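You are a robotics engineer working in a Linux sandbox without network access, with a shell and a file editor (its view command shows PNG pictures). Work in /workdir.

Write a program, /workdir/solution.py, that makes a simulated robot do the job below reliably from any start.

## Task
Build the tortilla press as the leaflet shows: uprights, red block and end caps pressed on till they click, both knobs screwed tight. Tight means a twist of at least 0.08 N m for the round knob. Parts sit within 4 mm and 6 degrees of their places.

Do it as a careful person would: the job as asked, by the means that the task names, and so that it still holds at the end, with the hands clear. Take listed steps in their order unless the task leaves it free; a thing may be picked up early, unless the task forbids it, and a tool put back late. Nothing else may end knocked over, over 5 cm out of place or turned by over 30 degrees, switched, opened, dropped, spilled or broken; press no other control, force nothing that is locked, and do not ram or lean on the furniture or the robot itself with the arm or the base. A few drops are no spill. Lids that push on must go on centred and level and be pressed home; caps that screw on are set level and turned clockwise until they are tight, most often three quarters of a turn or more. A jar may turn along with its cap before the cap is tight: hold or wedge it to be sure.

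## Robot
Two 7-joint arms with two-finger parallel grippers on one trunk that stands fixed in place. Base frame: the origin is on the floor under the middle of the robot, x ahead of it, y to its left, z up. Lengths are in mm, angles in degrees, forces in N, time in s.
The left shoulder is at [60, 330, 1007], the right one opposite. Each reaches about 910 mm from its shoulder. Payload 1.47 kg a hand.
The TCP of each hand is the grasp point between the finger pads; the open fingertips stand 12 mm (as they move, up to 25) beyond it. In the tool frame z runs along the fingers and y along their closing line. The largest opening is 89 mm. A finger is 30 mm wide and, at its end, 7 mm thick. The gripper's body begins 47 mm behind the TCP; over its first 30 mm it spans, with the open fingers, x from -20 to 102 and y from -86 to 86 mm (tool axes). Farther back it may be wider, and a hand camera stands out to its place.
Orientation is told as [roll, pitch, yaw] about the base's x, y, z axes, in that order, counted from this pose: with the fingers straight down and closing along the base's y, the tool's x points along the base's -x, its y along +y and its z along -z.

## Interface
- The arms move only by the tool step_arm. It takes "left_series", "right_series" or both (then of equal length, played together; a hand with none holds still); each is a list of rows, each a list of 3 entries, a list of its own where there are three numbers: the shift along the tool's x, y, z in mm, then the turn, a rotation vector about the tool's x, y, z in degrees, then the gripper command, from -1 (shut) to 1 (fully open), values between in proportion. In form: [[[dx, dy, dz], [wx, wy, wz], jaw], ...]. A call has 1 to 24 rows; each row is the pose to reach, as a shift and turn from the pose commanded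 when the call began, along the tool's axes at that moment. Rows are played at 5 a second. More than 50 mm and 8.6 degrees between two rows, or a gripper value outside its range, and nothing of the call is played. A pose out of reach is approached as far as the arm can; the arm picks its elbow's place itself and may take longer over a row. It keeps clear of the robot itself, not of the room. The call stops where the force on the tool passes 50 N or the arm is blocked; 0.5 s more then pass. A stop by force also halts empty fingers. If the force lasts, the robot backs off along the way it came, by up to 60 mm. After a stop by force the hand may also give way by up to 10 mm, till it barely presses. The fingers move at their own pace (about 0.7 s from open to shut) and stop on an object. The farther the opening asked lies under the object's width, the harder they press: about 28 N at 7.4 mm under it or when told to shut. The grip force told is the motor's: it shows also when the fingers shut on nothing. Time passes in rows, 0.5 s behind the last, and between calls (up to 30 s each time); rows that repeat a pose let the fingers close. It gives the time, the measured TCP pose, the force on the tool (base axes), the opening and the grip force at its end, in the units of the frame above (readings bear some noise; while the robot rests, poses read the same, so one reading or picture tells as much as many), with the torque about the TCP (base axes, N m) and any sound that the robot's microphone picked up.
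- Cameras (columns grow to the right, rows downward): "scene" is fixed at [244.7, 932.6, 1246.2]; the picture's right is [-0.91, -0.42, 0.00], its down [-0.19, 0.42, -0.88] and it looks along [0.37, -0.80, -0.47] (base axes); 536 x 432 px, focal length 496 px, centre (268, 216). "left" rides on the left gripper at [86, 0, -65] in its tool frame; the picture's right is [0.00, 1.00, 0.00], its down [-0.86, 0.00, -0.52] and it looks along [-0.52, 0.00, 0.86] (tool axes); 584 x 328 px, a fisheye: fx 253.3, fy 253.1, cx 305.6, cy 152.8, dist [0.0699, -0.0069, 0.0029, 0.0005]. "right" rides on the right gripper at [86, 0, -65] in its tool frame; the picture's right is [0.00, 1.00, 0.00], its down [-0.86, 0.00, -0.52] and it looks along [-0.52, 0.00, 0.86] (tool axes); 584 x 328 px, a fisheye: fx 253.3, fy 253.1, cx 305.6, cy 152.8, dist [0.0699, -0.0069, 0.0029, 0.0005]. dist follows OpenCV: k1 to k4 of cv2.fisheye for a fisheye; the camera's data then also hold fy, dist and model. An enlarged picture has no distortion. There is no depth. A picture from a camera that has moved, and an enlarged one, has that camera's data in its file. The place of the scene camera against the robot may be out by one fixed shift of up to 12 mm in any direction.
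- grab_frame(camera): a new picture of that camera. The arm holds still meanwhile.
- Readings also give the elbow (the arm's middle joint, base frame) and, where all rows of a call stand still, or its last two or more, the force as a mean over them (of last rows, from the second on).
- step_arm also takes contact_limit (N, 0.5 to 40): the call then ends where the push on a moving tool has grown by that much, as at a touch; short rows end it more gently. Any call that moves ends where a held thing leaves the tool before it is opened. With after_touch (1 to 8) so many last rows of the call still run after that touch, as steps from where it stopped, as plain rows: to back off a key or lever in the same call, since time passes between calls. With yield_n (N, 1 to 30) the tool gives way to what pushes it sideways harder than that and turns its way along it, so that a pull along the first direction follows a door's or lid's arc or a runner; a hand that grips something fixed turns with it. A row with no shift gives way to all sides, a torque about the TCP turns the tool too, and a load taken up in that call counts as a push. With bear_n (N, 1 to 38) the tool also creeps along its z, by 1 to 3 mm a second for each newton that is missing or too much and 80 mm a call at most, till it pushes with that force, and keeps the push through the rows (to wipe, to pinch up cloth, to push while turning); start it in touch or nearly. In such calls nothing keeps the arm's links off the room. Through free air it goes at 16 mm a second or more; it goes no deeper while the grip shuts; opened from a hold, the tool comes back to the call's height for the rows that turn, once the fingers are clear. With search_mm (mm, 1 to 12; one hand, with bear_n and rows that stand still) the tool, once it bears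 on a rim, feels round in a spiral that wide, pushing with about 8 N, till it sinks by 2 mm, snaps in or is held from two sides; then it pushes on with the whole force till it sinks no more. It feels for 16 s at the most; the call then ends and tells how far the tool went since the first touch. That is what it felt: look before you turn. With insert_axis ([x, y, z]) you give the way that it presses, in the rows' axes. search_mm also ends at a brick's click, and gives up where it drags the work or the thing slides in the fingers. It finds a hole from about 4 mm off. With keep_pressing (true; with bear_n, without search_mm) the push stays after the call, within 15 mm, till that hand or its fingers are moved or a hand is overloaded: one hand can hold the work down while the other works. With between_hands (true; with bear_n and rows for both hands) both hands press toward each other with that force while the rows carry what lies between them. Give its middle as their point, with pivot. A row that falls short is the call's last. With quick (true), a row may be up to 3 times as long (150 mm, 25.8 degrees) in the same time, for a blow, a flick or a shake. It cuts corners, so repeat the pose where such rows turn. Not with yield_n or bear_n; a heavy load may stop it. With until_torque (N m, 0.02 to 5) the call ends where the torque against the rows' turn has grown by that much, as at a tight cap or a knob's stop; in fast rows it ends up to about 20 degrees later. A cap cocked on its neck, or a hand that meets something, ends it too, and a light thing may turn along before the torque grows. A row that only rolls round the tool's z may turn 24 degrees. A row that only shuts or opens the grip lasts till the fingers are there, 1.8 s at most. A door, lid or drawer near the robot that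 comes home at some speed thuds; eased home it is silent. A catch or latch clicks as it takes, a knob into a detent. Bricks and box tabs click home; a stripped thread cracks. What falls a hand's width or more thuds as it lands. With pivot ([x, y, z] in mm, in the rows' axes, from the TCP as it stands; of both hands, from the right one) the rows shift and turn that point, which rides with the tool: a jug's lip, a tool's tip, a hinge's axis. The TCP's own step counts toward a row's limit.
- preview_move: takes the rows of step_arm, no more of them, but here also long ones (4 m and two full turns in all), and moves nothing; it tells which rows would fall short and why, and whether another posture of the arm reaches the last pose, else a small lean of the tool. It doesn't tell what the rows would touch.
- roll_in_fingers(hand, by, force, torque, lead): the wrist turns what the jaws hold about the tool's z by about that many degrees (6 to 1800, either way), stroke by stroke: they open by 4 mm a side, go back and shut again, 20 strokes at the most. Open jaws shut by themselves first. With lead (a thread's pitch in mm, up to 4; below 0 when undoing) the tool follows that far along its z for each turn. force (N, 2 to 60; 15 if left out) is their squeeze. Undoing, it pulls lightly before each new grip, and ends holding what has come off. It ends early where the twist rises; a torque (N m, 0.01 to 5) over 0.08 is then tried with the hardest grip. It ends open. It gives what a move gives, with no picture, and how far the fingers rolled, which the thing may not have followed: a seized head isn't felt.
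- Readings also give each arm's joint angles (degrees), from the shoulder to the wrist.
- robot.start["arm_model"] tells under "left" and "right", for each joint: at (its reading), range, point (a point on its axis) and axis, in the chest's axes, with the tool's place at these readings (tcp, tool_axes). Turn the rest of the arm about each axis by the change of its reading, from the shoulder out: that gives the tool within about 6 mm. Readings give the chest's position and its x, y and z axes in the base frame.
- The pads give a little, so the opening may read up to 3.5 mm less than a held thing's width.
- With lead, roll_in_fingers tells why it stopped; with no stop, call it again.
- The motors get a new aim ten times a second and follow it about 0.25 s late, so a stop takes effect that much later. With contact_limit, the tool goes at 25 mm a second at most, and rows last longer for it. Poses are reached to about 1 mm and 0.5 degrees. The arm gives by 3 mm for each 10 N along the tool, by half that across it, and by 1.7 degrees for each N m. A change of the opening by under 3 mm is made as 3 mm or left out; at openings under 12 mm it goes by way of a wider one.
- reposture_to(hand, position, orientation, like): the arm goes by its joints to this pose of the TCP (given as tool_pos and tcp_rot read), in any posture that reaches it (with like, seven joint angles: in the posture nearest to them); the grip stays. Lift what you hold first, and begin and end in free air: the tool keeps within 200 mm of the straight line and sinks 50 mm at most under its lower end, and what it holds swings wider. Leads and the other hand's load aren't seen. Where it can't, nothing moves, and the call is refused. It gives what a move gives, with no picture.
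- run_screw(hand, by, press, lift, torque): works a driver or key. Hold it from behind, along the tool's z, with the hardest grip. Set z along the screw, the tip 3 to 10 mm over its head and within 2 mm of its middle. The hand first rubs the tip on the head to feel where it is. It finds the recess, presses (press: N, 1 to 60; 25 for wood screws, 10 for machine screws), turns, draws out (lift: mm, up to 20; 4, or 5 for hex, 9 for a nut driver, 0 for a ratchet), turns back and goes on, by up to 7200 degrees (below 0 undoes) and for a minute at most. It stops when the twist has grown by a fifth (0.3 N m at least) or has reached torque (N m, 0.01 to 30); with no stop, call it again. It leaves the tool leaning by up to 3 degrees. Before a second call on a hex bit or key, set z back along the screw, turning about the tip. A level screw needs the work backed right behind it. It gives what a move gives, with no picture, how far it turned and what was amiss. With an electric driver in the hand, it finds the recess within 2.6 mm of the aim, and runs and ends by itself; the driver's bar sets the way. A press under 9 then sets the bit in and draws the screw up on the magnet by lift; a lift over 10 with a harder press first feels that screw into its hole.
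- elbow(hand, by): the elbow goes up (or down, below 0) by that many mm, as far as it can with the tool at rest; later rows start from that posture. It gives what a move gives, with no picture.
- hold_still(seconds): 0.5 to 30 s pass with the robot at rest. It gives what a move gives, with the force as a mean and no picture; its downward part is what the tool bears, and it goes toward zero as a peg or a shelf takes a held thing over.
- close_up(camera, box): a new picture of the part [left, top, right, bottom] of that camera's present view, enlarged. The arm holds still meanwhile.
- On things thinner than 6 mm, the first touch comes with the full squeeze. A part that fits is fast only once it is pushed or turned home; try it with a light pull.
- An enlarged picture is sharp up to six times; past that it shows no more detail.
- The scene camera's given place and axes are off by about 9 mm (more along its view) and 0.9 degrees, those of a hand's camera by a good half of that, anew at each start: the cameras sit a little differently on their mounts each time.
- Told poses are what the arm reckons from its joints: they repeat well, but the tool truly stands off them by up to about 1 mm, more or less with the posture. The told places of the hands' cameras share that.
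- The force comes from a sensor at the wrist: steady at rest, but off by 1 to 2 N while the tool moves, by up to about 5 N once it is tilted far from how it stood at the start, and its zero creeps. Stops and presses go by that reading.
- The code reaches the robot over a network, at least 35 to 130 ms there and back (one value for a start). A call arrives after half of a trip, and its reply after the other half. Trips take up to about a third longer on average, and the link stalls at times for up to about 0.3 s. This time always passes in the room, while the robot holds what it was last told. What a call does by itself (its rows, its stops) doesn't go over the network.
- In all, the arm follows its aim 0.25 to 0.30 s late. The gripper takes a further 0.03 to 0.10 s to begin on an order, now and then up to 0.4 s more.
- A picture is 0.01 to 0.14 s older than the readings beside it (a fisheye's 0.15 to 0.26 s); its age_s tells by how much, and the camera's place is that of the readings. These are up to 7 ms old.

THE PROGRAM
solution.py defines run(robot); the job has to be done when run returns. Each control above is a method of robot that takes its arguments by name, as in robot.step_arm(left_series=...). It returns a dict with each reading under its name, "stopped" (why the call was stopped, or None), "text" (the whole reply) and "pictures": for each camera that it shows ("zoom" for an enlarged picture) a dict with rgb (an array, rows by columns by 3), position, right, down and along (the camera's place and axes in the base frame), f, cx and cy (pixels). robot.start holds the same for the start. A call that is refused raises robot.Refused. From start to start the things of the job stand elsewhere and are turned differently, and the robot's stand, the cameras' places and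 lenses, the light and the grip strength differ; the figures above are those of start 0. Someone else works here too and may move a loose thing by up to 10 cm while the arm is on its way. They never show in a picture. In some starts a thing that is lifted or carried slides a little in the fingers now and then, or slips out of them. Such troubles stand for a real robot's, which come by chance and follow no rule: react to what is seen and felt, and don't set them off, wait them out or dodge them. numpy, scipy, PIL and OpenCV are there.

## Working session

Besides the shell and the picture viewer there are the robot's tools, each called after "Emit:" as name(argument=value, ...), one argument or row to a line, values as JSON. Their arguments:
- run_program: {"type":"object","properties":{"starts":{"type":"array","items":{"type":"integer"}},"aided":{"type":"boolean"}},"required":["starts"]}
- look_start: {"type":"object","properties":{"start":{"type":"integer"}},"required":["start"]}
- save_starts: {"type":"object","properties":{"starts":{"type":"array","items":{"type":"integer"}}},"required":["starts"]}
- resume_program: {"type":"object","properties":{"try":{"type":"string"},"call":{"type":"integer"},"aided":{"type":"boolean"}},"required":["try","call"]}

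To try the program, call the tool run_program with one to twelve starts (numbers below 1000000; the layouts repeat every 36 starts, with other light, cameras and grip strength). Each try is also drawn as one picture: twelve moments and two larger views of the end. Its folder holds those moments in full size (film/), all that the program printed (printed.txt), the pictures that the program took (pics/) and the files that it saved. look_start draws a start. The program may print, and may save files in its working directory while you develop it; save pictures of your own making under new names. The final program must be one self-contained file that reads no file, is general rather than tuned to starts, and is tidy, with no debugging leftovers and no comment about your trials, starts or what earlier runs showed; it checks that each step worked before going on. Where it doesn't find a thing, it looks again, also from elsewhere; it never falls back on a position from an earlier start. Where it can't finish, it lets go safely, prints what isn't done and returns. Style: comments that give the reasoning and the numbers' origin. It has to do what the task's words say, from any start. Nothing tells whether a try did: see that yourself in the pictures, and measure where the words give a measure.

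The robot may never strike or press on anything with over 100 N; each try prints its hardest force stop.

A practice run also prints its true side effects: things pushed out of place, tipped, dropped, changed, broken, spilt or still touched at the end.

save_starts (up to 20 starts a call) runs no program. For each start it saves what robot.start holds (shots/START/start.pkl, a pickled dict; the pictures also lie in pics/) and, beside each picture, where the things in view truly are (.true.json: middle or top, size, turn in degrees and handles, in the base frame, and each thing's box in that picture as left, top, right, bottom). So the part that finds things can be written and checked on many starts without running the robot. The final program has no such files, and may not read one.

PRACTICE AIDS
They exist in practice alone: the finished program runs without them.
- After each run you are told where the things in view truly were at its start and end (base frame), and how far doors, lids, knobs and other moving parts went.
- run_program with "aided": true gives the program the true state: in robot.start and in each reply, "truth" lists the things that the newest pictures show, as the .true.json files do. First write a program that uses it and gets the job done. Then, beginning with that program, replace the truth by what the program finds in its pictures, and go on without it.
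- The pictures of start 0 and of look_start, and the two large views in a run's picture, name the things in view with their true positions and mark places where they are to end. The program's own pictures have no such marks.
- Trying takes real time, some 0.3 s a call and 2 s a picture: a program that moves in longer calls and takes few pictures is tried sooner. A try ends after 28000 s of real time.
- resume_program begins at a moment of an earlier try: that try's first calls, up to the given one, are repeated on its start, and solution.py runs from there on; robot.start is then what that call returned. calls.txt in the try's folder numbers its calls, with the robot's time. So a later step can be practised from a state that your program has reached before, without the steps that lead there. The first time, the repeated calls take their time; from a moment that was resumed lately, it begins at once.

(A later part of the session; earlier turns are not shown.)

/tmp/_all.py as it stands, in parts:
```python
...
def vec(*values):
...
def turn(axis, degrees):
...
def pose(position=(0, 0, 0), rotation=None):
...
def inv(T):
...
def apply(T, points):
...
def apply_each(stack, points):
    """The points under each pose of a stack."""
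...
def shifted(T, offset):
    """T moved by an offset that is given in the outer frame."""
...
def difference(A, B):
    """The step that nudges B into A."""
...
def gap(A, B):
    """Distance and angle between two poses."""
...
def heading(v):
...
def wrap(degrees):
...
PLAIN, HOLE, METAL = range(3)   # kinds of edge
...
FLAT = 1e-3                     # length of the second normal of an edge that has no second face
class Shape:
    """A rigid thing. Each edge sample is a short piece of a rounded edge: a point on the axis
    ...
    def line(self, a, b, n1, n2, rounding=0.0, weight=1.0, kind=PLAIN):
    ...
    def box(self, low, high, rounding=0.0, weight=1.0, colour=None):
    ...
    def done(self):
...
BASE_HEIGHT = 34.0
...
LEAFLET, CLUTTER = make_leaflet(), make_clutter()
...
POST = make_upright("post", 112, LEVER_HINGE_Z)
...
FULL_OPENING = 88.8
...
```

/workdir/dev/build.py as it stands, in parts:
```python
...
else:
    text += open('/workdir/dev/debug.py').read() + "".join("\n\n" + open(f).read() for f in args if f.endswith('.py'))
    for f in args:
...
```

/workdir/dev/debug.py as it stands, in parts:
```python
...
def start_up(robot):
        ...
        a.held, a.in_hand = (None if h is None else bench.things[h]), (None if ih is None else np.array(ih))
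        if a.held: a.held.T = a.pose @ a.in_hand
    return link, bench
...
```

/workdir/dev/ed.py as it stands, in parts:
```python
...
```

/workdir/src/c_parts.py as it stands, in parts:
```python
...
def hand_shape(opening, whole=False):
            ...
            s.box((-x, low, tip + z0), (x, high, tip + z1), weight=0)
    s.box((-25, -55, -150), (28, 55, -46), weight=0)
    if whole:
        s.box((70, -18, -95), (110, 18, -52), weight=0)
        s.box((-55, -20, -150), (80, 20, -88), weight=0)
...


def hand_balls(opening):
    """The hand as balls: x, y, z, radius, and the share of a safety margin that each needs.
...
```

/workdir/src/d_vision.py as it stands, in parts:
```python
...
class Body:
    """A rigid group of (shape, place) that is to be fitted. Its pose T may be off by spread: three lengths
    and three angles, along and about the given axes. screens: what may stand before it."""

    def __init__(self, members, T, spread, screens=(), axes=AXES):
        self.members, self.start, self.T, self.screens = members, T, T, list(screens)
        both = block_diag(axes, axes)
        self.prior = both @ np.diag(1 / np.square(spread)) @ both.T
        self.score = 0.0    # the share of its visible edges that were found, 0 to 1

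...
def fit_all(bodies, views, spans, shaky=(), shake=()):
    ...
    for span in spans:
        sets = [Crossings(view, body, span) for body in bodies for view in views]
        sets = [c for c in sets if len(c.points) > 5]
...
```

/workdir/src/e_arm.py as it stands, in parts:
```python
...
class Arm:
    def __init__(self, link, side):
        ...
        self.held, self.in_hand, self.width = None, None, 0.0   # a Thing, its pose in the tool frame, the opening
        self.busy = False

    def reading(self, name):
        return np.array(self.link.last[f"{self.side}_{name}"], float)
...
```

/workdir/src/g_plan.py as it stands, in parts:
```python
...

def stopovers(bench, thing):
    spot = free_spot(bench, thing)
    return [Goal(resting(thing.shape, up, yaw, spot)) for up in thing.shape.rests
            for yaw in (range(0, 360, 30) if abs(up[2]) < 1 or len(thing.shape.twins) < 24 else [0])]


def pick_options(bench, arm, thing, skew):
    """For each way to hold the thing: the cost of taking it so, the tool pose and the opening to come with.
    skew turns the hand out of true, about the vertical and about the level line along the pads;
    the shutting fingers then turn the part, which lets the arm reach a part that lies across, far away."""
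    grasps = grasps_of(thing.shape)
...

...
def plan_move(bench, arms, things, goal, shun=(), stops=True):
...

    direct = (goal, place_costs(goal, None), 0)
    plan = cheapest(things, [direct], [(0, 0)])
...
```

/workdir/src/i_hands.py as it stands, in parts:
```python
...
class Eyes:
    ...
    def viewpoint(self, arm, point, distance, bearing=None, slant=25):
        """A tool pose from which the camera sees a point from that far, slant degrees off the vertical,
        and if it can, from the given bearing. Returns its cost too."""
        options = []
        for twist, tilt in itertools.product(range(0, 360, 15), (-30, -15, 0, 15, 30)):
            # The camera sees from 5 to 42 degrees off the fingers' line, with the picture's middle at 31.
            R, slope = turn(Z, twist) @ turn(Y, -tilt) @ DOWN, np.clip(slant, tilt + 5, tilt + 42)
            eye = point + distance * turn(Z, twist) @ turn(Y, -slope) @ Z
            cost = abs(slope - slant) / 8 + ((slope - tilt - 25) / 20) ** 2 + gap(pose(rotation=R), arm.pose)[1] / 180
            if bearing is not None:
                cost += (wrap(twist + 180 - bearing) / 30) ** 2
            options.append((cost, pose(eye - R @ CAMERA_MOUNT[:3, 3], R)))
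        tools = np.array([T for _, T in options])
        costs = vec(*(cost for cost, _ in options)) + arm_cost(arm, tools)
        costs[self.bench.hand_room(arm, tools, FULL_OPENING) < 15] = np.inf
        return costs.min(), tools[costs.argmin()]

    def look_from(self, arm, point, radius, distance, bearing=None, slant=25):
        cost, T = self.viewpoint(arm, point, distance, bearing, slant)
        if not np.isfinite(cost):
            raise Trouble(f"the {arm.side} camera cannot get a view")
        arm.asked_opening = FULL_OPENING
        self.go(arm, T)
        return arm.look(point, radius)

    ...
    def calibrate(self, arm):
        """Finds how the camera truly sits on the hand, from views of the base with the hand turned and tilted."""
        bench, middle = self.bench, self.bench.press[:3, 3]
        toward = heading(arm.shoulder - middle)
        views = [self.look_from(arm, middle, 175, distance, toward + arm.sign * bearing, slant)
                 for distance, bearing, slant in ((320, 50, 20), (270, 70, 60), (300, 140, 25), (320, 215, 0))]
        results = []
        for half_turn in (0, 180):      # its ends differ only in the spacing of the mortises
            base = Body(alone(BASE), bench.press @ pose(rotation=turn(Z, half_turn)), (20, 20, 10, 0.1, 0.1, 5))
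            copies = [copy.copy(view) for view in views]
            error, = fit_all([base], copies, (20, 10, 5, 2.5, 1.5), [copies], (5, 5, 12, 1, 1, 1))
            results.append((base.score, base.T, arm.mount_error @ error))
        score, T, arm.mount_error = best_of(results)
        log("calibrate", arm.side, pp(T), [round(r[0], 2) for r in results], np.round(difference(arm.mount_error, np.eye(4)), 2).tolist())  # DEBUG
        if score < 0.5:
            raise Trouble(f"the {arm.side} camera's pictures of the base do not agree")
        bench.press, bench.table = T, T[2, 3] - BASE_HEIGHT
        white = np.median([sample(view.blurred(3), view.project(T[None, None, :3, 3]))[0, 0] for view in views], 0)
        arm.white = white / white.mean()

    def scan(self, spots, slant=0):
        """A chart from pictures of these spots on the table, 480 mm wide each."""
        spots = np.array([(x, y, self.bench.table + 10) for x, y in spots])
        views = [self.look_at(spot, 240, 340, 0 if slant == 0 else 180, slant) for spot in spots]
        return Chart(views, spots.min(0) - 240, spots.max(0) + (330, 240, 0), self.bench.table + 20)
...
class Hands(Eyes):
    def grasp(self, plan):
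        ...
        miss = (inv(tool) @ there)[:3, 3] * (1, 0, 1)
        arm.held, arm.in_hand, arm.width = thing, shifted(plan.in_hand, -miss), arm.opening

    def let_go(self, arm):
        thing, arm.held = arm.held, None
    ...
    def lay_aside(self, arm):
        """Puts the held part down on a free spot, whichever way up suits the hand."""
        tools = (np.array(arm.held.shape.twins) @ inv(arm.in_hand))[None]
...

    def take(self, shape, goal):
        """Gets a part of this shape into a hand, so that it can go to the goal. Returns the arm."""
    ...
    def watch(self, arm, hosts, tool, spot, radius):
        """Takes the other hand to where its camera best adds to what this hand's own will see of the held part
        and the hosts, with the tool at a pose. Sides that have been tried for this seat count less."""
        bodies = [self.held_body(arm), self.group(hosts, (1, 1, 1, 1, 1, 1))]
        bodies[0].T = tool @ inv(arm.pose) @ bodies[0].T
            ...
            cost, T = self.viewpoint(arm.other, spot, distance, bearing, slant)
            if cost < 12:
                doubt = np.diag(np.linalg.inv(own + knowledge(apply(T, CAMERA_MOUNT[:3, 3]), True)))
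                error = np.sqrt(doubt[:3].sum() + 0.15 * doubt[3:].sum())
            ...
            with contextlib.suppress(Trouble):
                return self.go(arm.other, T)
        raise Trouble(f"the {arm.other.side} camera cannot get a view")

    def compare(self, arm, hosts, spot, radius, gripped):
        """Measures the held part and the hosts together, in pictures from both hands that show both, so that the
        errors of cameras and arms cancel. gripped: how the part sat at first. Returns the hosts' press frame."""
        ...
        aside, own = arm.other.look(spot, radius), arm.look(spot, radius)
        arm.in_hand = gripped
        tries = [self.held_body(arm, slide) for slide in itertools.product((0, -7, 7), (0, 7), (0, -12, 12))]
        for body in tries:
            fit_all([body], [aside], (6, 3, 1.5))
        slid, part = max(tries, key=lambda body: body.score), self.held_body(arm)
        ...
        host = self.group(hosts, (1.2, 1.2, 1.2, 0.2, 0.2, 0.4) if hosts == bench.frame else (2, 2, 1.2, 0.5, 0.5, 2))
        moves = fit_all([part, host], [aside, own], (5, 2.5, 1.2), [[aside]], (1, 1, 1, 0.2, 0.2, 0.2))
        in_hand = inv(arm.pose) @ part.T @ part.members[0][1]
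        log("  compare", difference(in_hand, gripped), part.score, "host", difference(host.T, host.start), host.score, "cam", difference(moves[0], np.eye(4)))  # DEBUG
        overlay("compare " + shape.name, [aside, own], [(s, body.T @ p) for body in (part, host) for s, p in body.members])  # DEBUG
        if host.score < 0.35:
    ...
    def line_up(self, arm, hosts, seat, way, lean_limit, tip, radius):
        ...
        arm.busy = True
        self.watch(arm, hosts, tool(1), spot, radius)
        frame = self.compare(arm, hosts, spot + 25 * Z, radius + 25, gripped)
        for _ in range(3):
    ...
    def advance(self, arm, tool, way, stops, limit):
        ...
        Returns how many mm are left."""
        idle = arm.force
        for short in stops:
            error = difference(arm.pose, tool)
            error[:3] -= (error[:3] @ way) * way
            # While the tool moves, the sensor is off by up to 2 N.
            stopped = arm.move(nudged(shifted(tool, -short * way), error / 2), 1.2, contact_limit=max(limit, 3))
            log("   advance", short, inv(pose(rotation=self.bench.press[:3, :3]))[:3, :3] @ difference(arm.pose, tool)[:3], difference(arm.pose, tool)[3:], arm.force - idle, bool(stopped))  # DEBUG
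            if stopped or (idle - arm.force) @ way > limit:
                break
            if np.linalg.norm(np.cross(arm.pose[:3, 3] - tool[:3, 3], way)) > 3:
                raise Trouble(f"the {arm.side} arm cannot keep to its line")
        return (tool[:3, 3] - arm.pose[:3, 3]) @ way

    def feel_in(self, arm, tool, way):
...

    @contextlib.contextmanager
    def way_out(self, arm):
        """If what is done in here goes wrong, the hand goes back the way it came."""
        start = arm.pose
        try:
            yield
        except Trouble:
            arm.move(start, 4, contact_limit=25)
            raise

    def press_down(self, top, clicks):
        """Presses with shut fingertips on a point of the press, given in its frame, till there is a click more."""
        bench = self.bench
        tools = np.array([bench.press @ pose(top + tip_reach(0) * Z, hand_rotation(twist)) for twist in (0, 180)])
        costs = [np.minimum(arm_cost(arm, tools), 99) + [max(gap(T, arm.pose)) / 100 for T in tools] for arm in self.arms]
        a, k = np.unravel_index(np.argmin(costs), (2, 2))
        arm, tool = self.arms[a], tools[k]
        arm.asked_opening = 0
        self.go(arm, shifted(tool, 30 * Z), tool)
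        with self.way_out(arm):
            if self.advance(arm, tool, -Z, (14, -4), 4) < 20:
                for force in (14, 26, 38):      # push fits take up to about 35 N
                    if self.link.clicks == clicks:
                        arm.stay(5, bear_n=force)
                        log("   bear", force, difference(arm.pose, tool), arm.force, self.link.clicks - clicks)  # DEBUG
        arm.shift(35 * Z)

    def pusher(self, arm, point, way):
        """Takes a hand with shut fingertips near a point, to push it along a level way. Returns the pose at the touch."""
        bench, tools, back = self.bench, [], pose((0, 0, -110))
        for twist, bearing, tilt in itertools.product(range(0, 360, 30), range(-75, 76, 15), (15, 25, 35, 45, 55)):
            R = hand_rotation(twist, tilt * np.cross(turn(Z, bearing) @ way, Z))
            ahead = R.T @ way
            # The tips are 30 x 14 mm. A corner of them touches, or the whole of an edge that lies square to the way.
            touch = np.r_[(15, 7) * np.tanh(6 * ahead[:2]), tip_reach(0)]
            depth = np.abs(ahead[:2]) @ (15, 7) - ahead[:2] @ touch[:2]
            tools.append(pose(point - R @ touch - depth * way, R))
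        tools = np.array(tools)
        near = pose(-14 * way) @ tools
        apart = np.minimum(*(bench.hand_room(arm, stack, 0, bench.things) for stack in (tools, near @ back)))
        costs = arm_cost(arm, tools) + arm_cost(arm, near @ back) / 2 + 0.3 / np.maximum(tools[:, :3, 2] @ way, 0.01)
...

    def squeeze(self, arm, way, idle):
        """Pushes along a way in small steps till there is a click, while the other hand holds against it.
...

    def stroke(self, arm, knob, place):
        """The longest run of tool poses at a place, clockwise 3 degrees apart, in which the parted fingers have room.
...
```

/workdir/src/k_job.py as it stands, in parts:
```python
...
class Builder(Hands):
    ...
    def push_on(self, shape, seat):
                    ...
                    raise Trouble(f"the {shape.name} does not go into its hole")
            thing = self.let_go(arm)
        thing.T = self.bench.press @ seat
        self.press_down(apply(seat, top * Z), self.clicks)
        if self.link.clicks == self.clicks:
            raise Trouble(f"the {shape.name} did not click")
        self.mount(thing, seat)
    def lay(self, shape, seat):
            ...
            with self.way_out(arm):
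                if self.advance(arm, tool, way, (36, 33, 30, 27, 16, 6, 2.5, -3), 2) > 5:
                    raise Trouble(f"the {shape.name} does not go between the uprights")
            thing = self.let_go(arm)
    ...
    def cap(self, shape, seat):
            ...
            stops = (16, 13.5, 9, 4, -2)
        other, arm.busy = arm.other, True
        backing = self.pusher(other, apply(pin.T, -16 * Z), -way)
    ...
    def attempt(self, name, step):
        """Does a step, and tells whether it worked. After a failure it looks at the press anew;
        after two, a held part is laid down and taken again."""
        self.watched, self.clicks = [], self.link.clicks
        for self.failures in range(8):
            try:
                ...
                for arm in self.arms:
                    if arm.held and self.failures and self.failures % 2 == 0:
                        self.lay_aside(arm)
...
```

View /tmp/m.jpg

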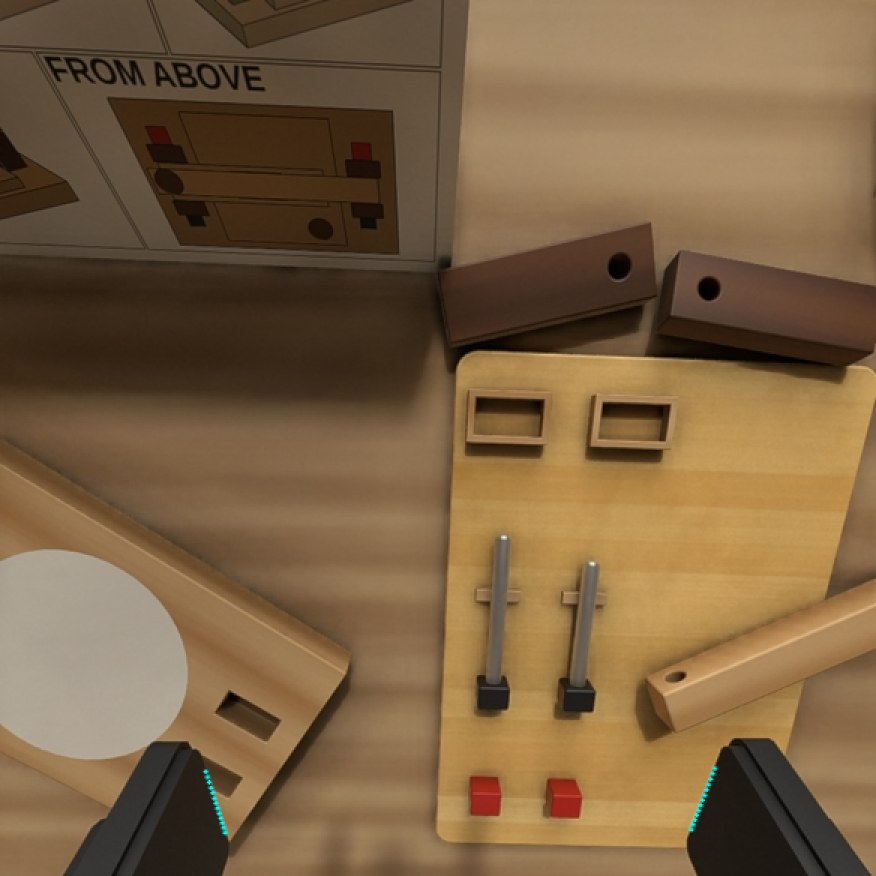

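```bash
cd /workdir && cat > dev/t_fing2.py <<'E'
exec(open('/workdir/dev/t_fing.py').read().split('if __name__')[0])
T = make_tips(1,0,-2.3); res=[]; best=None
for folder in sorted(glob.glob('runs/026*'))+['runs/017_start12','runs/017_start5','runs/017_start7']:
    if not glob.glob(folder+'/cp_*.json') or not os.path.exists(folder+'/views.txt'): continue
    rows=[l.split() for l in open(folder+'/views.txt')]
    V=run_views(folder,[int(r[0]) for r in rows if float(r[2])>88.5])
    for side in ('left','right'):
        out=[]
        for c,v in V.items():
            if v.arm.side!=side: continue
            v.hands=[]
            if v.shows(apply(v.tool,T.samples[:,:3])).mean()<.95: continue
            b = Body(alone(T), v.tool, (3,3,3,.01,.01,.01), axes=v.tool[:3,:3])
            fit_all([b],[v],(4,2,1))
            out.append(np.r_[difference(inv(v.tool)@b.T,np.eye(4))[:3], b.score]); 
            if best is None or v.focal>best[0].focal: best=(v,b.T)
        if out:
            out=np.array(out); print(folder[5:],side,len(out),np.round(np.median(out,0),2),np.round(out.std(0),2)); res.append(np.median(out,0))
res=np.array(res); print(res.mean(0),res.std(0))
overlay('/tmp/m.jpg',[best[0]],[(T,best[1])],1.3)
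E
python3 dev/t_fing2.py
```

```text
026_start10 left 8 [-0.3   0.97  0.16  0.95] [0.13 0.03 0.18 0.01]
026_start10 right 5 [-0.61  0.29  0.84  0.98] [0.05 0.03 0.07 0.01]
026_start11 left 4 [-0.64  0.07  0.27  0.97] [0.05 0.02 0.08 0.02]
026_start11 right 6 [-0.48 -1.68 -2.33  0.91] [0.16 0.05 0.26 0.05]
026_start2 left 6 [-0.22 -0.16 -0.14  0.99] [0.16 0.01 0.17 0.02]
026_start2 right 1 [-0.45 -0.09  0.45  0.95] [0. 0. 0. 0.]
026_start3 left 12 [ 0.45  0.18 -2.79  0.99] [0.08 0.02 0.1  0.03]
026_start3 right 11 [-0.68 -0.33 -0.15  0.97] [0.11 0.01 0.13 0.01]
026_start6 left 3 [-0.34 -0.02 -0.32  0.96] [0.03 0.02 0.04 0.03]
026_start6 right 2 [-0.9  -0.28  0.48  0.95] [0.19 0.04 0.08 0.04]
026_start8 left 8 [-0.51 -0.02  0.59  0.99] [0.1  0.01 0.17 0.06]
026_start8 right 3 [-0.26 -0.2   0.74  0.97] [0.04 0.04 0.09 0.03]
017_start12 left 3 [-0.36  0.83  1.05  0.92] [0.06 0.03 0.08 0.02]
017_start12 right 3 [-0.61  0.21  0.87  0.95] [0.09 0.05 0.13 0.02]
017_start5 left 2 [-0.79  0.59 -0.66  0.96] [0.02 0.01 0.06 0.02]
017_start5 right 2 [-0.49  0.24  0.08  0.93] [0.12 0.06 0.16 0.01]
017_start7 left 3 [-0.5  -0.2  -0.32  0.99] [0.18 0.06 0.16 0.08]
017_start7 right 3 [-0.55 -0.19  0.48  0.98] [0.06 0.02 0.09 0.03]
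[-0.4577665   0.01160176 -0.03848111  0.96145645] [0.28057925 0.5463156  1.00210137 0.02360922]
```

View /tmp/m.jpg

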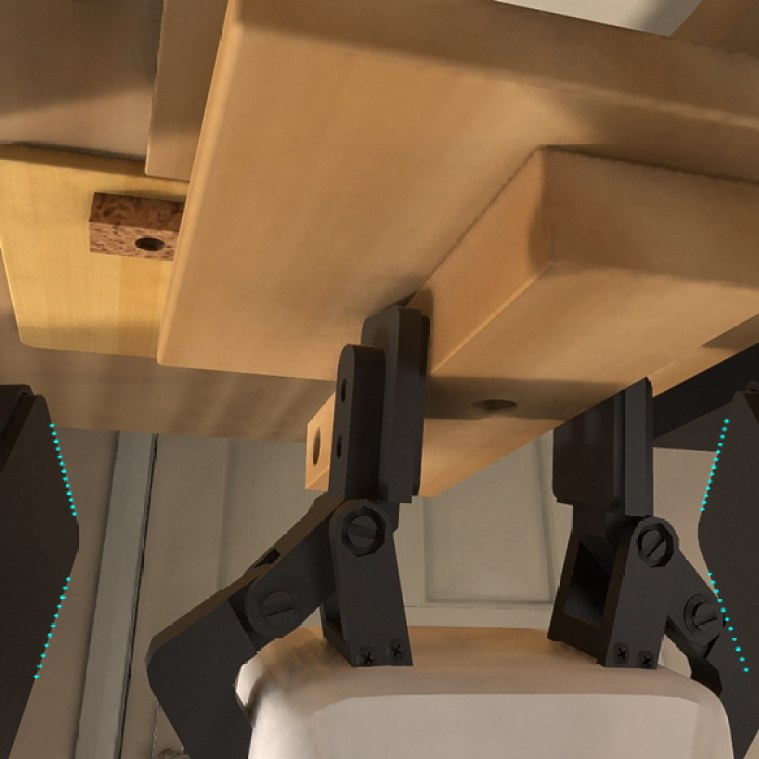

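```bash
cd /workdir && awk '/the second cheek t/{f=1} f' runs/026_start8/log.txt | grep -v "^search" | cut -c1-150 | head -16; echo; awk '/taken plate/{f=1} f' runs/026_start2/log.txt | grep -v "^search" | cut -c1-150 | head -12; python3 dev/truth.py 8 | grep -i "post\|base"
```

```text
TROUBLE the second cheek the cheek did not click
  press [0.4 0.1 0.1 -0.1 -0.1 0] 0.88 1
inspect cheek 2 0.81 [533.5 84.8 787][-0.2 0.3 -85.4] (1.34 0.98)
unwind left [-49 57.8 86.9 118.7 -63.9 57.7 -174.6] False
   advance 14 [0.5 -0.4 14] [0.1 0.1 -0.1] [0.3 -0.1 -0.1] False
   advance -4 [0.5 0.2 1.3] [0.1 0 -0.1] [0.1 -0.1 0.2] True
   bear 14 [2 -0.6 1.2 0 -0.3 -0.1] [-3.6 1.4 14] 0
   bear 26 [2 -0.6 1.2 0 -0.3 -0.1] [-9.5 4.6 26.1] 0
   bear 38 [2 -0.6 1.1 0 -0.2 -0.1] [-15.6 7.9 38.5] 0
TROUBLE the second cheek the cheek did not click
unwind left [26.2 19.4 1.2 110.9 -0.6 49.8 121.4] False
  press [-0.1 -0.2 -0.1 0 0 0] 0.88 1
   advance 14 [0.4 0.2 14.8] [-0.2 0.1 -0.3] [0 0.2 0.2] False
   advance -4 [0.2 0.1 1.6] [-0.2 0.1 -0.3] [-0.2 0.2 0.8] True
   bear 14 [1.9 -0.5 1.3 -0.1 -0.1 -0.2] [-3.6 1.6 13.8] 0
   bear 26 [1.9 -0.5 1.3 -0.1 -0.1 -0.2] [-9.8 4.4 26.3] 0

== checkpoint 405 taken plate t = 619.80
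TROUBLE the plate the right camera cannot get a view
  press [-3.1 0.6 -0.6 0 0.1 -1.6] 0.82 1
== checkpoint 415 taken plate t = 641.70
TROUBLE the plate the right camera cannot get a view
  press [-0.3 0.1 -0.1 0 0 -0.1] 0.82 1
  put down [0.2 -0.1 6.2 -0.3 0 0] [0.1 0.5 -3.6]
unwind left [28.9 19.3 -22 117.4 -10.3 47.5 105.1] False
unwind left [1.2 -2.8 7.3 131 -16.8 44 -115.2] False
inspect plate 2 0.75 [561.9 307 751][0.3 -0.2 -89.9] (0.43 0.32)
plan plate left 2.20 [561.7 318.1 797.4][-179.7 -0.2 -89.9] 60.00 True
unwind left [-3 -2.7 -5.5 130.8 17.1 44.3 115] False
8 long pin 649,-247,760 y-90 t90 top770; base 649,-14,757 y37 t0 top774; lever 671,-434,768 y128 t0 top787; plate 667,430,769 y69 t0 top788; block 721,247,769 y-2 t0 top786; knob 499,473,756 y-80 t0 top772; knob 567,247,766 y-138 t0 top782; chk 462,350,757 y-4 t91 top773; chk 531,304,759 y117 t90 top768; post 804,-351,759 y137 t90 top768; post 906,-259,749 y68 t90 top758
```

```bash
cd /workdir && awk '/checkpoint 391/{f=1} f' runs/026_start8/log.txt | grep -v "^search" | cut -c1-150 | head -12; tail -5 runs/026_start8/calls_log.txt | cut -c1-260; grep -n "work place" runs/026_start*/log.txt; sed -n '/^#405 /p' runs/026_start2/calls_log.txt | cut -c1-250;  sed -n '/^#40[6-9] /p' runs/026_start2/calls_log.txt | cut -c1-250
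```

```text
== checkpoint 391 the second cheek t = 597.10
TROUBLE the first post the left camera cannot get a view
  press [0.4 0.3 0.1 0 0 -0.1] 0.86 1
TROUBLE the first post the left camera cannot get a view
  press [-0.2 -0.4 -0.2 0 0 0] 0.86 1
TROUBLE the first post the left camera cannot get a view
enough troubles
#395 t=601.8 close_up {'camera': 'left', 'box': [168, 137, 445, 153]}
#396 t=601.8 preview_move {'left_series': 1} || every row is in reach
#397 t=603.0 step_arm {'left_series': 1} l p=[516.7, -33.6, 959.5] r=[-0.2, -0.1, 14.8] F=[-0.5, -0.3, -0.1] M=[0.02, -0.07, 0.01] o=88.8 g=0.1 q=[32, 22, 8, 89, -3, 68, -125]
#398 t=604.0 hold_still {'seconds': 0.5}
#399 t=604.0 close_up {'camera': 'left', 'box': [171, 136, 447, 152]}
runs/026_start10/log.txt:17:work place [560.4 10 774.8][0 0 -90]
runs/026_start11/log.txt:18:work place [549.9 -120 777.5][0 0 -90]
runs/026_start2/log.txt:16:work place [559.7 -20 775][0 0 -90]
runs/026_start3/log.txt:20:work place [552.6 70 775.9][0 0 -90]
runs/026_start6/log.txt:16:work place [539.5 -120 774.8][0 0 -90]
runs/026_start8/log.txt:17:work place [564.3 -20 774.6][0 0 -90]
#405 t=619.8 step_arm {'left_series': 4} l p=[556.1, 383.0, 838.9] r=[-0.1, 15.0, 140.2] F=[-0.1, 0.0, -3.8] M=[-0.02, -0.03, 0.0] o=44.0 g=28.1 q=[2, 11, -11, 130, 25, 32, -69]
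#406 t=619.8 preview_move {'right_series': 14} || every row is in reach
#407 t=623.2 step_arm {'right_series': 14} r p=[358.9, -470.2, 1030.4] r=[0.2, 0.1, -150.1] F=[-0.3, 0.2, -0.2] M=[-0.03, -0.03, 0.01] o=0.0 g=21.3 q=[-9, -30, -13, 134, -7, 76, -49]
#408 t=623.2 preview_move {'left_series': 24} || every row is in reach
#409 t=628.9 step_arm {'left_series': 21} l p=[544.9, -11.7, 901.5] r=[0.1, 15.2, -96.0] F=[-0.2, 0.7, -4.0] M=[-0.12, -0.04, 0.0] o=44.0 g=28.4 q=[40, 34, 0, 80, -13, 75, 128]
```

```bash
cd /workdir && cat > /tmp/e.py <<'E'
import sys; sys.path.insert(0,'/workdir/dev')
from ed import *
# --- fingertips as a near target, tighter mask
sub('c', '''    s.box((-25, -55, -150), (28, 55, -46), weight=0)
    if whole:
''', '''    s.box((-25, -55, -150), (19, 55, -49), weight=0)
    if whole:
        s.box((-30, -55, -150), (30, 55, -52), weight=0)
''')
sub('c', '''def hand_balls(opening):''', '''def make_fingertips():
    """The outline of the open pads as the hand's own camera sees it: the tip and the far side of each."""
    s, half, tip = Shape("fingertips", 1.5), FULL_OPENING / 2, tip_reach(FULL_OPENING) - 2.1
    for side in (-1, 1):
        s.line(vec(-10, side * half, tip), vec(10, side * half, tip), -side * Y, -FLAT * Z, kind=HOLE)
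        s.line(vec(-14.5, side * half, tip - 5), vec(-14.5, side * half, tip - 22), -side * Y, FLAT * X, kind=HOLE)
        s.box((-14, side * (half + 3) - 2, tip - 40), (14, side * (half + 3) + 2, tip - 1), weight=0)
    return s.done()


FINGERTIPS = make_fingertips()


def hand_balls(opening):''')
sub('d', '''and three angles, along and about the given axes. screens: what may stand before it."""

    def __init__(self, members, T, spread, screens=(), axes=AXES):
        self.members, self.start, self.T, self.screens = members, T, T, list(screens)
''', '''and three angles, along and about the given axes. screens: what may stand before it.
    views: pictures of its own, in place of the common ones."""

    def __init__(self, members, T, spread, screens=(), axes=AXES, views=()):
        self.members, self.start, self.T, self.screens, self.views = members, T, T, list(screens), views
''')
sub('d', "for body in bodies for view in views]", "for body in bodies for view in body.views or views]")
# --- calibrate
between('i', '''        """Finds how the camera truly sits''', '''        white = np.median(''', '''        """Finds how the camera truly sits on the hand, from views of the base with the hand turned and tilted.
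        These alone leave a shift of up to 3 mm that a small turn makes up for; its own fingertips settle that."""
        bench, middle = self.bench, self.bench.press[:3, 3]
        toward = heading(arm.shoulder - middle)
        views = [self.look_from(arm, middle, 175, distance, toward + arm.sign * bearing, slant)
                 for distance, bearing, slant in ((320, 50, 20), (270, 70, 60), (300, 140, 25), (320, 215, 0))]
        near = arm.look(arm.pose[:3, 3], 68)
        near.hands = []
        results = []
        for half_turn in (0, 180):      # its ends differ only in the spacing of the mortises
            base = Body(alone(BASE), bench.press @ pose(rotation=turn(Z, half_turn)), (20, 20, 10, 0.1, 0.1, 5))
            copies = [copy.copy(view) for view in views + [near]]
            tips = Body(alone(FINGERTIPS), near.tool, (0.2, 0.2, 0.2, 0.1, 0.1, 0.1), views=copies[-1:])
            error, = fit_all([base], copies[:-1], (20, 10, 5, 2.5, 1.5), [copies], (5, 5, 12, 1, 1, 1))
            rest, = fit_all([base, tips], copies[:-1], (4, 2.5, 1.5), [copies], (3, 3, 3, 1, 1, 1))
            log("  tips", tips.score, np.round(difference(rest, np.eye(4)), 2).tolist())  # DEBUG
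            results.append((base.score, base.T, arm.mount_error @ error @ rest))
        score, T, arm.mount_error = best_of(results)
        log("calibrate", arm.side, pp(T), [round(r[0], 2) for r in results], np.round(difference(arm.mount_error, np.eye(4)), 2).tolist())  # DEBUG
        if score < 0.5:
            raise Trouble(f"the {arm.side} camera's pictures of the base do not agree")
        bench.press, bench.table = T, T[2, 3] - BASE_HEIGHT
''')
# --- viewpoint
between('i', '''        """A tool pose from which the camera sees a point''', '''    def look_from(''', '''        """A tool pose from which the camera sees a point from that far, slant degrees off the vertical,
        and if it can, from the given bearing; else from farther and lower. Returns its cost too."""
        best = (np.inf, None)
        for farther in (0, 60, 130, 210):
            options = []
            for twist, tilt in itertools.product(range(0, 360, 15), (-30, -15, 0, 15, 30)):
                # The camera sees from 5 to 42 degrees off the fingers' line, with the picture's middle at 31.
                R, wanted = turn(Z, twist) @ turn(Y, -tilt) @ DOWN, max(slant, min(slant + farther / 8, 55))
                slope = np.clip(wanted, tilt + 5, tilt + 42)
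                eye = point + (distance + farther) * turn(Z, twist) @ turn(Y, -slope) @ Z
                cost = abs(slope - wanted) / 8 + ((slope - tilt - 25) / 20) ** 2 + gap(pose(rotation=R), arm.pose)[1] / 180
                if bearing is not None:
                    cost += (wrap(twist + 180 - bearing) / 30) ** 2
                options.append((cost + farther / 20, pose(eye - R @ CAMERA_MOUNT[:3, 3], R)))
            tools = np.array([T for _, T in options])
            costs = vec(*(cost for cost, _ in options)) + arm_cost(arm, tools)
            costs[self.bench.hand_room(arm, tools, FULL_OPENING) < 15] = np.inf
            best = min(best, (costs.min(), tools[costs.argmin()]), key=lambda option: option[0])
            if best[0] < 5 + farther / 20:
                break
        return best

''')
# --- plan bug, stopovers with room
sub('g', "direct = (goal, place_costs(goal, None), 0)", "direct = (goal, place_costs(goal, things[0] if len(things) == 1 else None), 0)")
between('g', '''def stopovers(bench, thing):''', '''def pick_options(''', '''def stopovers(bench, thing):
    """The poses in which a part can be laid on the free spot. A long one may fit there only some ways round."""
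    shape, spot = thing.shape, free_spot(bench, thing)
    poses = np.array([resting(shape, up, yaw, spot) for up in shape.rests
                      for yaw in (range(0, 360, 30) if abs(up[2]) < 1 or len(shape.twins) < 24 else [0])])
    room = bench.room(apply_each(poses, shape.samples[::2, :3]) + 5 * Z, [thing]).min(1)
    return [Goal(T) for T in poses[room >= min(room.max(), 3)]]


''')
# --- lay aside
sub('i', '''        arm.held, arm.in_hand, arm.width = thing, shifted(plan.in_hand, -miss), arm.opening
''', '''        arm.held, arm.in_hand, arm.width = thing, shifted(plan.in_hand, -miss), arm.opening
        arm.taken_from = T
''')
sub('e', '''        self.busy = False

''', '''        self.taken_from = None
        self.busy = False

''')
between('i', '''        """Puts the held part down on a free spot''', '''    def take(''', '''        """Puts the held part down on a free spot, whichever way up suits the hand. Large parts,
        and those that have to be taken just as they lay on their board, go back where they came from."""
        if arm.held.shape in (PLATE, LEVER, LONG_PIN, SHORT_PIN, CAP) and not engaged(arm.held.shape, inv(self.bench.press) @ arm.taken_from):
            return self.put_down(arm, Goal(arm.taken_from))
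        tools = (np.array(arm.held.shape.twins) @ inv(arm.in_hand))[None]
        places = [Goal(place.T, lean_limit=LEAN_LIMIT + 10) for place in stopovers(self.bench, arm.held)]
        self.put_down(arm, min(places, key=lambda place: place.costs(self.bench, arm, arm.held, tools, [arm.width]).min()))

''')
sub('k', "after two, a held part is laid down and taken again.", "after each three, a held part is laid down and taken again.")
sub('k', "self.failures % 2 == 0", "self.failures % 3 == 0")
sub('k', "for self.failures in range(8):", "for self.failures in range(9):")
# --- watch / compare without a second camera
sub('i', '''and the hosts, with the tool at a pose. Sides that have been tried for this seat count less."""''',
 '''and the hosts, with the tool at a pose. Sides that have been tried for this seat count less.
        Tells whether there was such a place."""''')
sub('i', "            if cost < 12:\n", "            if cost < 16:\n")
sub('i', '''                return self.go(arm.other, T)
        raise Trouble(f"the {arm.other.side} camera cannot get a view")
''', '''                self.go(arm.other, T)
                return True
        log("  no watch")  # DEBUG
        return False
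''')
between('i', '''    def compare(self''', '''        arm.in_hand = gripped''', '''    def compare(self, arm, hosts, spot, radius, gripped, watched):
        """Measures the held part and the hosts together, in pictures from both hands that show both, so that the
        errors of cameras and arms cancel. gripped: how the part sat at first. Returns the hosts' press frame."""
        bench, shape = self.bench, arm.held.shape
        aside, own = [arm.other.look(spot, radius)] if watched else [], [arm.look(spot, radius)]
''')
sub('i', "fit_all([body], [aside], (6, 3, 1.5))", "fit_all([body], aside or own, (6, 3, 1.5))")
sub('i', "[aside, own], (5, 2.5, 1.2), [[aside]], (1, 1, 1, 0.2, 0.2, 0.2))", "aside + own, (5, 2.5, 1.2), [aside], (1.3, 1.3, 1.3, 0.2, 0.2, 0.2))")
sub('i', 'shape.name, [aside, own], [(s', 'shape.name, aside + own, [(s')
sub('i', "        self.watch(arm, hosts, tool(1), spot, radius)\n", "        watched = self.watch(arm, hosts, tool(1), spot, radius)\n")
sub('i', "radius + 25, gripped)", "radius + 25, gripped, watched)")
sub('i', "spot, radius, gripped)\n            if max", "spot, radius, gripped, watched)\n            if max")
# --- pressing
between('i', '''        with self.way_out(arm):
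            if self.advance(arm, tool, -Z, (14, -4), 4) < 20:''', '''    def pusher(''', '''        idle = {arm: arm.force}
        with self.way_out(arm):
            if self.advance(arm, tool, -Z, (14, -4), 4) < 20 and self.link.clicks == self.clicks:
                self.squeeze(-Z, idle)
        arm.shift(35 * Z)

''')
sub('i', "def press_down(self, top, clicks):", "def press_down(self, top):")
sub('i', "till there is a click more.", "till there is a click.")
sub('k', "self.press_down(apply(seat, top * Z), self.clicks)", "self.press_down(apply(seat, top * Z))")
between('i', '''    def squeeze(self''', '''    def stroke(''', '''    @contextlib.contextmanager
    def backing(self, arm, point, way):
        """Meanwhile the other hand's fingertips hold a point of the press against this hand's push along a way.
        Gives the force that the other hand reads when free."""
        other, arm.busy = arm.other, True
        tool = self.pusher(other, point, -way)
        idle = other.force
        try:
            self.advance(other, tool, -way, (7, -3), 2.5)
            yield idle
        finally:
            other.follow([shifted(other.pose, 14 * way) @ pose((0, 0, -back)) for back in (0, 40, 80)])
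            arm.busy = False

    def squeeze(self, way, idle):
        """Pushes along a way in small steps till there is a click. idle: for the hand that pushes,
        and for one that holds against it, the force that it reads when free.
        An arm gives by about 0.4 mm for each N, and also strays aside under load. That would cock the part
        and shove the press, so each step yields to the sideways force, by the 0.15 mm that each N needs."""
        ways = np.array([way, -way][:len(idle)])

        def loads():
            forces = np.array([hand.force - free for hand, free in idle.items()])
            pushes = -(forces * ways).sum(1)
            return pushes, forces + pushes[:, None] * ways

        def step(lengths):
            shifts = np.array(lengths)[:, None] * ways + np.clip(0.15 * loads()[1], -1.2, 1.2)
            self.link.call("step_arm", **{hand.side + "_series": hand.rows([shifted(hand.pose, shift)] * 2)
                                          for hand, shift in zip(idle, shifts)})
            log("   squeeze", np.array(lengths), *loads(), [hand.pose[:3, 3] for hand in idle], self.link.clicks - self.clicks)  # DEBUG

        for _ in range(26):
            push, *holds = loads()[0]
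            if self.link.clicks > self.clicks or push > 40:      # push fits take up to about 35 N
                break
            # Holding with 2 N more keeps a pin's head on its upright.
            step([1.5] + [np.clip(0.4 * (push + 2 - hold) + 1.5 * (push > 3), -2, 3) for hold in holds])
        for _ in range(4):      # two hands have to ease off together, or the one would shove the press
            if loads()[0].max() > 3.5:
                step(-0.35 * np.maximum(loads()[0] - 1, 0))

''')
# --- lay, pin, cap
sub('k', '''                if self.advance(arm, tool, way, (36, 33, 30, 27, 16, 6, 2.5, -3), 2) > 5:
''', '''                for aside in (0, 1.3, -1.3, 2.6, -2.6):     # the uprights leave it 1 mm to either side
                    beside = shifted(tool, aside * self.bench.press[:3, 1])
                    arm.move(shifted(beside, -37 * way), 2)
                    left = self.advance(arm, beside, way, (34, 31, 28, 16, 6, 2.5, -3), 2)
                    if left < 24:
                        break
                if left > 6:
''')
between('k', '''            with self.way_out(arm):
                left = self.advance(arm, tool, way, stops, 6)''', '''            thing = self.let_go(arm)
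        self.mount(thing, seat)

    def cap''', '''            with self.way_out(arm):
                # Pushed at one end, the whole press slides at about 4 N. More takes the other hand behind it.
                left = self.advance(arm, tool, way, stops, 2.5)
                if left > 3:
                    arm.shift(-1.5 * way, 2)
                    with self.backing(arm, apply(bench.press, (seat[0, 3], 85, -9)), way):
                        for _ in range(3):
                            if left > 3:
                                left = self.feel_in(arm, tool, way)
                                left = self.advance(arm, tool, way, stops[stops < max(left - 1, 0)], 7)
                if left > 3:
                    raise Trouble(f"the {shape.name} does not go through")
''')
between('k', '''        other, arm.busy = arm.other, True''', '''        if self.link.clicks == self.clicks:
            raise Trouble("the cap did''', '''        idle = arm.force
        with self.way_out(arm), self.backing(arm, apply(pin.T, -16 * Z), way) as behind:
            checkpoint(self.link, self.bench, "backed")  # DEBUG
            left = self.advance(arm, tool, way, stops, 4)
            if left > 10 and not thing:
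                left = self.feel_in(arm, tool, way)
            if left > 10:
                raise Trouble("the cap does not go onto its pin")
            self.squeeze(way, {arm: idle, arm.other: behind})
        if thing:
            arm.move(shifted(arm.pose, -12 * way) @ pose((0, 0, -30)))
        thing = thing or self.let_go(arm)
''')
sub('/workdir/dev/debug.py', "        if a.held: a.held.T = a.pose @ a.in_hand", "        if a.held: a.taken_from = a.held.T; a.held.T = a.pose @ a.in_hand")
E
python3 /tmp/e.py && python3 dev/build.py && grep -n "hands\[0\]\[0\]" src/*.py
```

```text
2600 lines
src/h_find.py:33:        for corners in apply(view.tool, view.hands[0][0].corners).reshape(-1, 8, 3)[:-1]:
```

```bash
cd /workdir && cat > /tmp/t.py <<'E'
exec(open('/workdir/dev/lib.py').read())
link,bench=offline(glob.glob('runs/026_start8/cp_0391*')[0])
for t in bench.things:
    if t.shape is not CLUTTER: print(t.shape.name, pp(t.T), t.sure)
B=Builder(link,bench)
for p in bench.loose(POST):
    for arm in link.arms:
        t0=time.time(); print([round(B.viewpoint(arm,p.middle,183,b,38)[0],1) for b in (215,140,285)], time.time()-t0)
    t0=time.time()
    plan=plan_move(bench,link.arms,[p],Goal(bench.press@SEATS[POST][0],-18*Z,55,-56*Z))
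    print(plan and (plan.arm.side,plan.cost,pp(p.T@plan.tool),plan.opening,pp(plan.goal.T)),time.time()-t0)
E
python3 /tmp/t.py; python3 dev/truth.py 0 1
```

```text
base [572.9 -18.1 773.8][0.1 0 -86.3] False
plate board [634.3 336.9 750.2][0.1 -0.1 -1.9] False
lever board [640.2 -334.5 750.4][-0.1 0 0.2] False
leaflet [856.8 86.3 744][-0.6 28.7 2.5] False
plate [675.9 450.7 750.8][0 0.5 69.1] False
lever [671.4 -433.8 762.9][1.3 -0.1 128.3] False
long pin [608.7 -246.6 759.9][-81.5 -88.8 -98.4] False
short pin [608.8 -300.6 760.5][40.2 -89.3 139.2] False
post [906.2 -258.1 749.3][90.9 0.9 68.2] False
post [804.9 -349.7 758.9][90.9 2.5 137] False
cheek [598.1 88.8 786][0.1 0 -86.3] False
block [721.2 246.5 766.1][-1.7 0.7 -1.8] False
knob [499.9 476.5 741.1][-6.8 -3 152.4] False
knob [870.4 152 776.6][166 -8.8 12.4] False
cap [514.8 -246.6 760.9][-122.8 -88.3 -58.1] False
cap [514.8 -300.9 760.3][49.5 -88.9 131.1] False
cheek [534.2 84.7 785.8][0.1 0 -86.3] True
[inf, inf, inf] 0.2899630069732666
[np.float64(7.0), np.float64(7.3), np.float64(12.6)] 0.19890046119689941
('right', np.float64(17.516181606195364), '[856.2 -237.7 771.5][178.8 -44.1 -21]', np.float64(52.0), '[572.9 -18.1 782.8][90 0 150]') 21.372275590896606
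[np.float64(23.0), np.float64(15.9), np.float64(40.8)] 0.29694437980651855
[np.float64(2.0), np.float64(2.1), np.float64(6.4)] 0.11390471458435059
('right', np.float64(15.483208783574204), '[777.6 -377.5 782.9][177.4 -14.1 47.6]', np.float64(52.0), '[539.8 -390.3 759.4][90 0 180]') 21.0877423286438
0 long pin 649,-197,760 y-90 t90 top770; base 651,66,757 y76 t0 top774; lever 626,-433,767 y66 t4 top793; plate 660,489,769 y59 t0 top788; block 730,298,769 y0 t0 top786; knob 510,528,756 y-82 t0 top772; knob 516,311,766 y75 t0 top782; chk 465,414,757 y128 t80 top774; chk 596,330,759 y-174 t90 top768; post 758,-142,749 y84 t90 top758; post 861,-269,749 y-165 t90 top758
1 long pin 544,-351,760 y-89 t90 top770; base 544,-99,757 y149 t0 top774; lever 568,-499,768 y1 t0 top787; plate 561,305,769 y113 t0 top788; block 630,148,769 y0 t0 top786; knob 403,178,766 y-68 t0 top782; knob 753,151,756 y-76 t180 top772; chk 381,301,759 y-173 t90 top768; chk 419,362,757 y-94 t92 top774; post 699,-324,759 y24 t90 top768; post 717,-400,796 y-100 t0 top852
```

```bash
cd /workdir && nproc; free -g | head -2
```

```text
2
               total        used        free      shared  buff/cache   available
Mem:               3           0           3           0           0           3
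```

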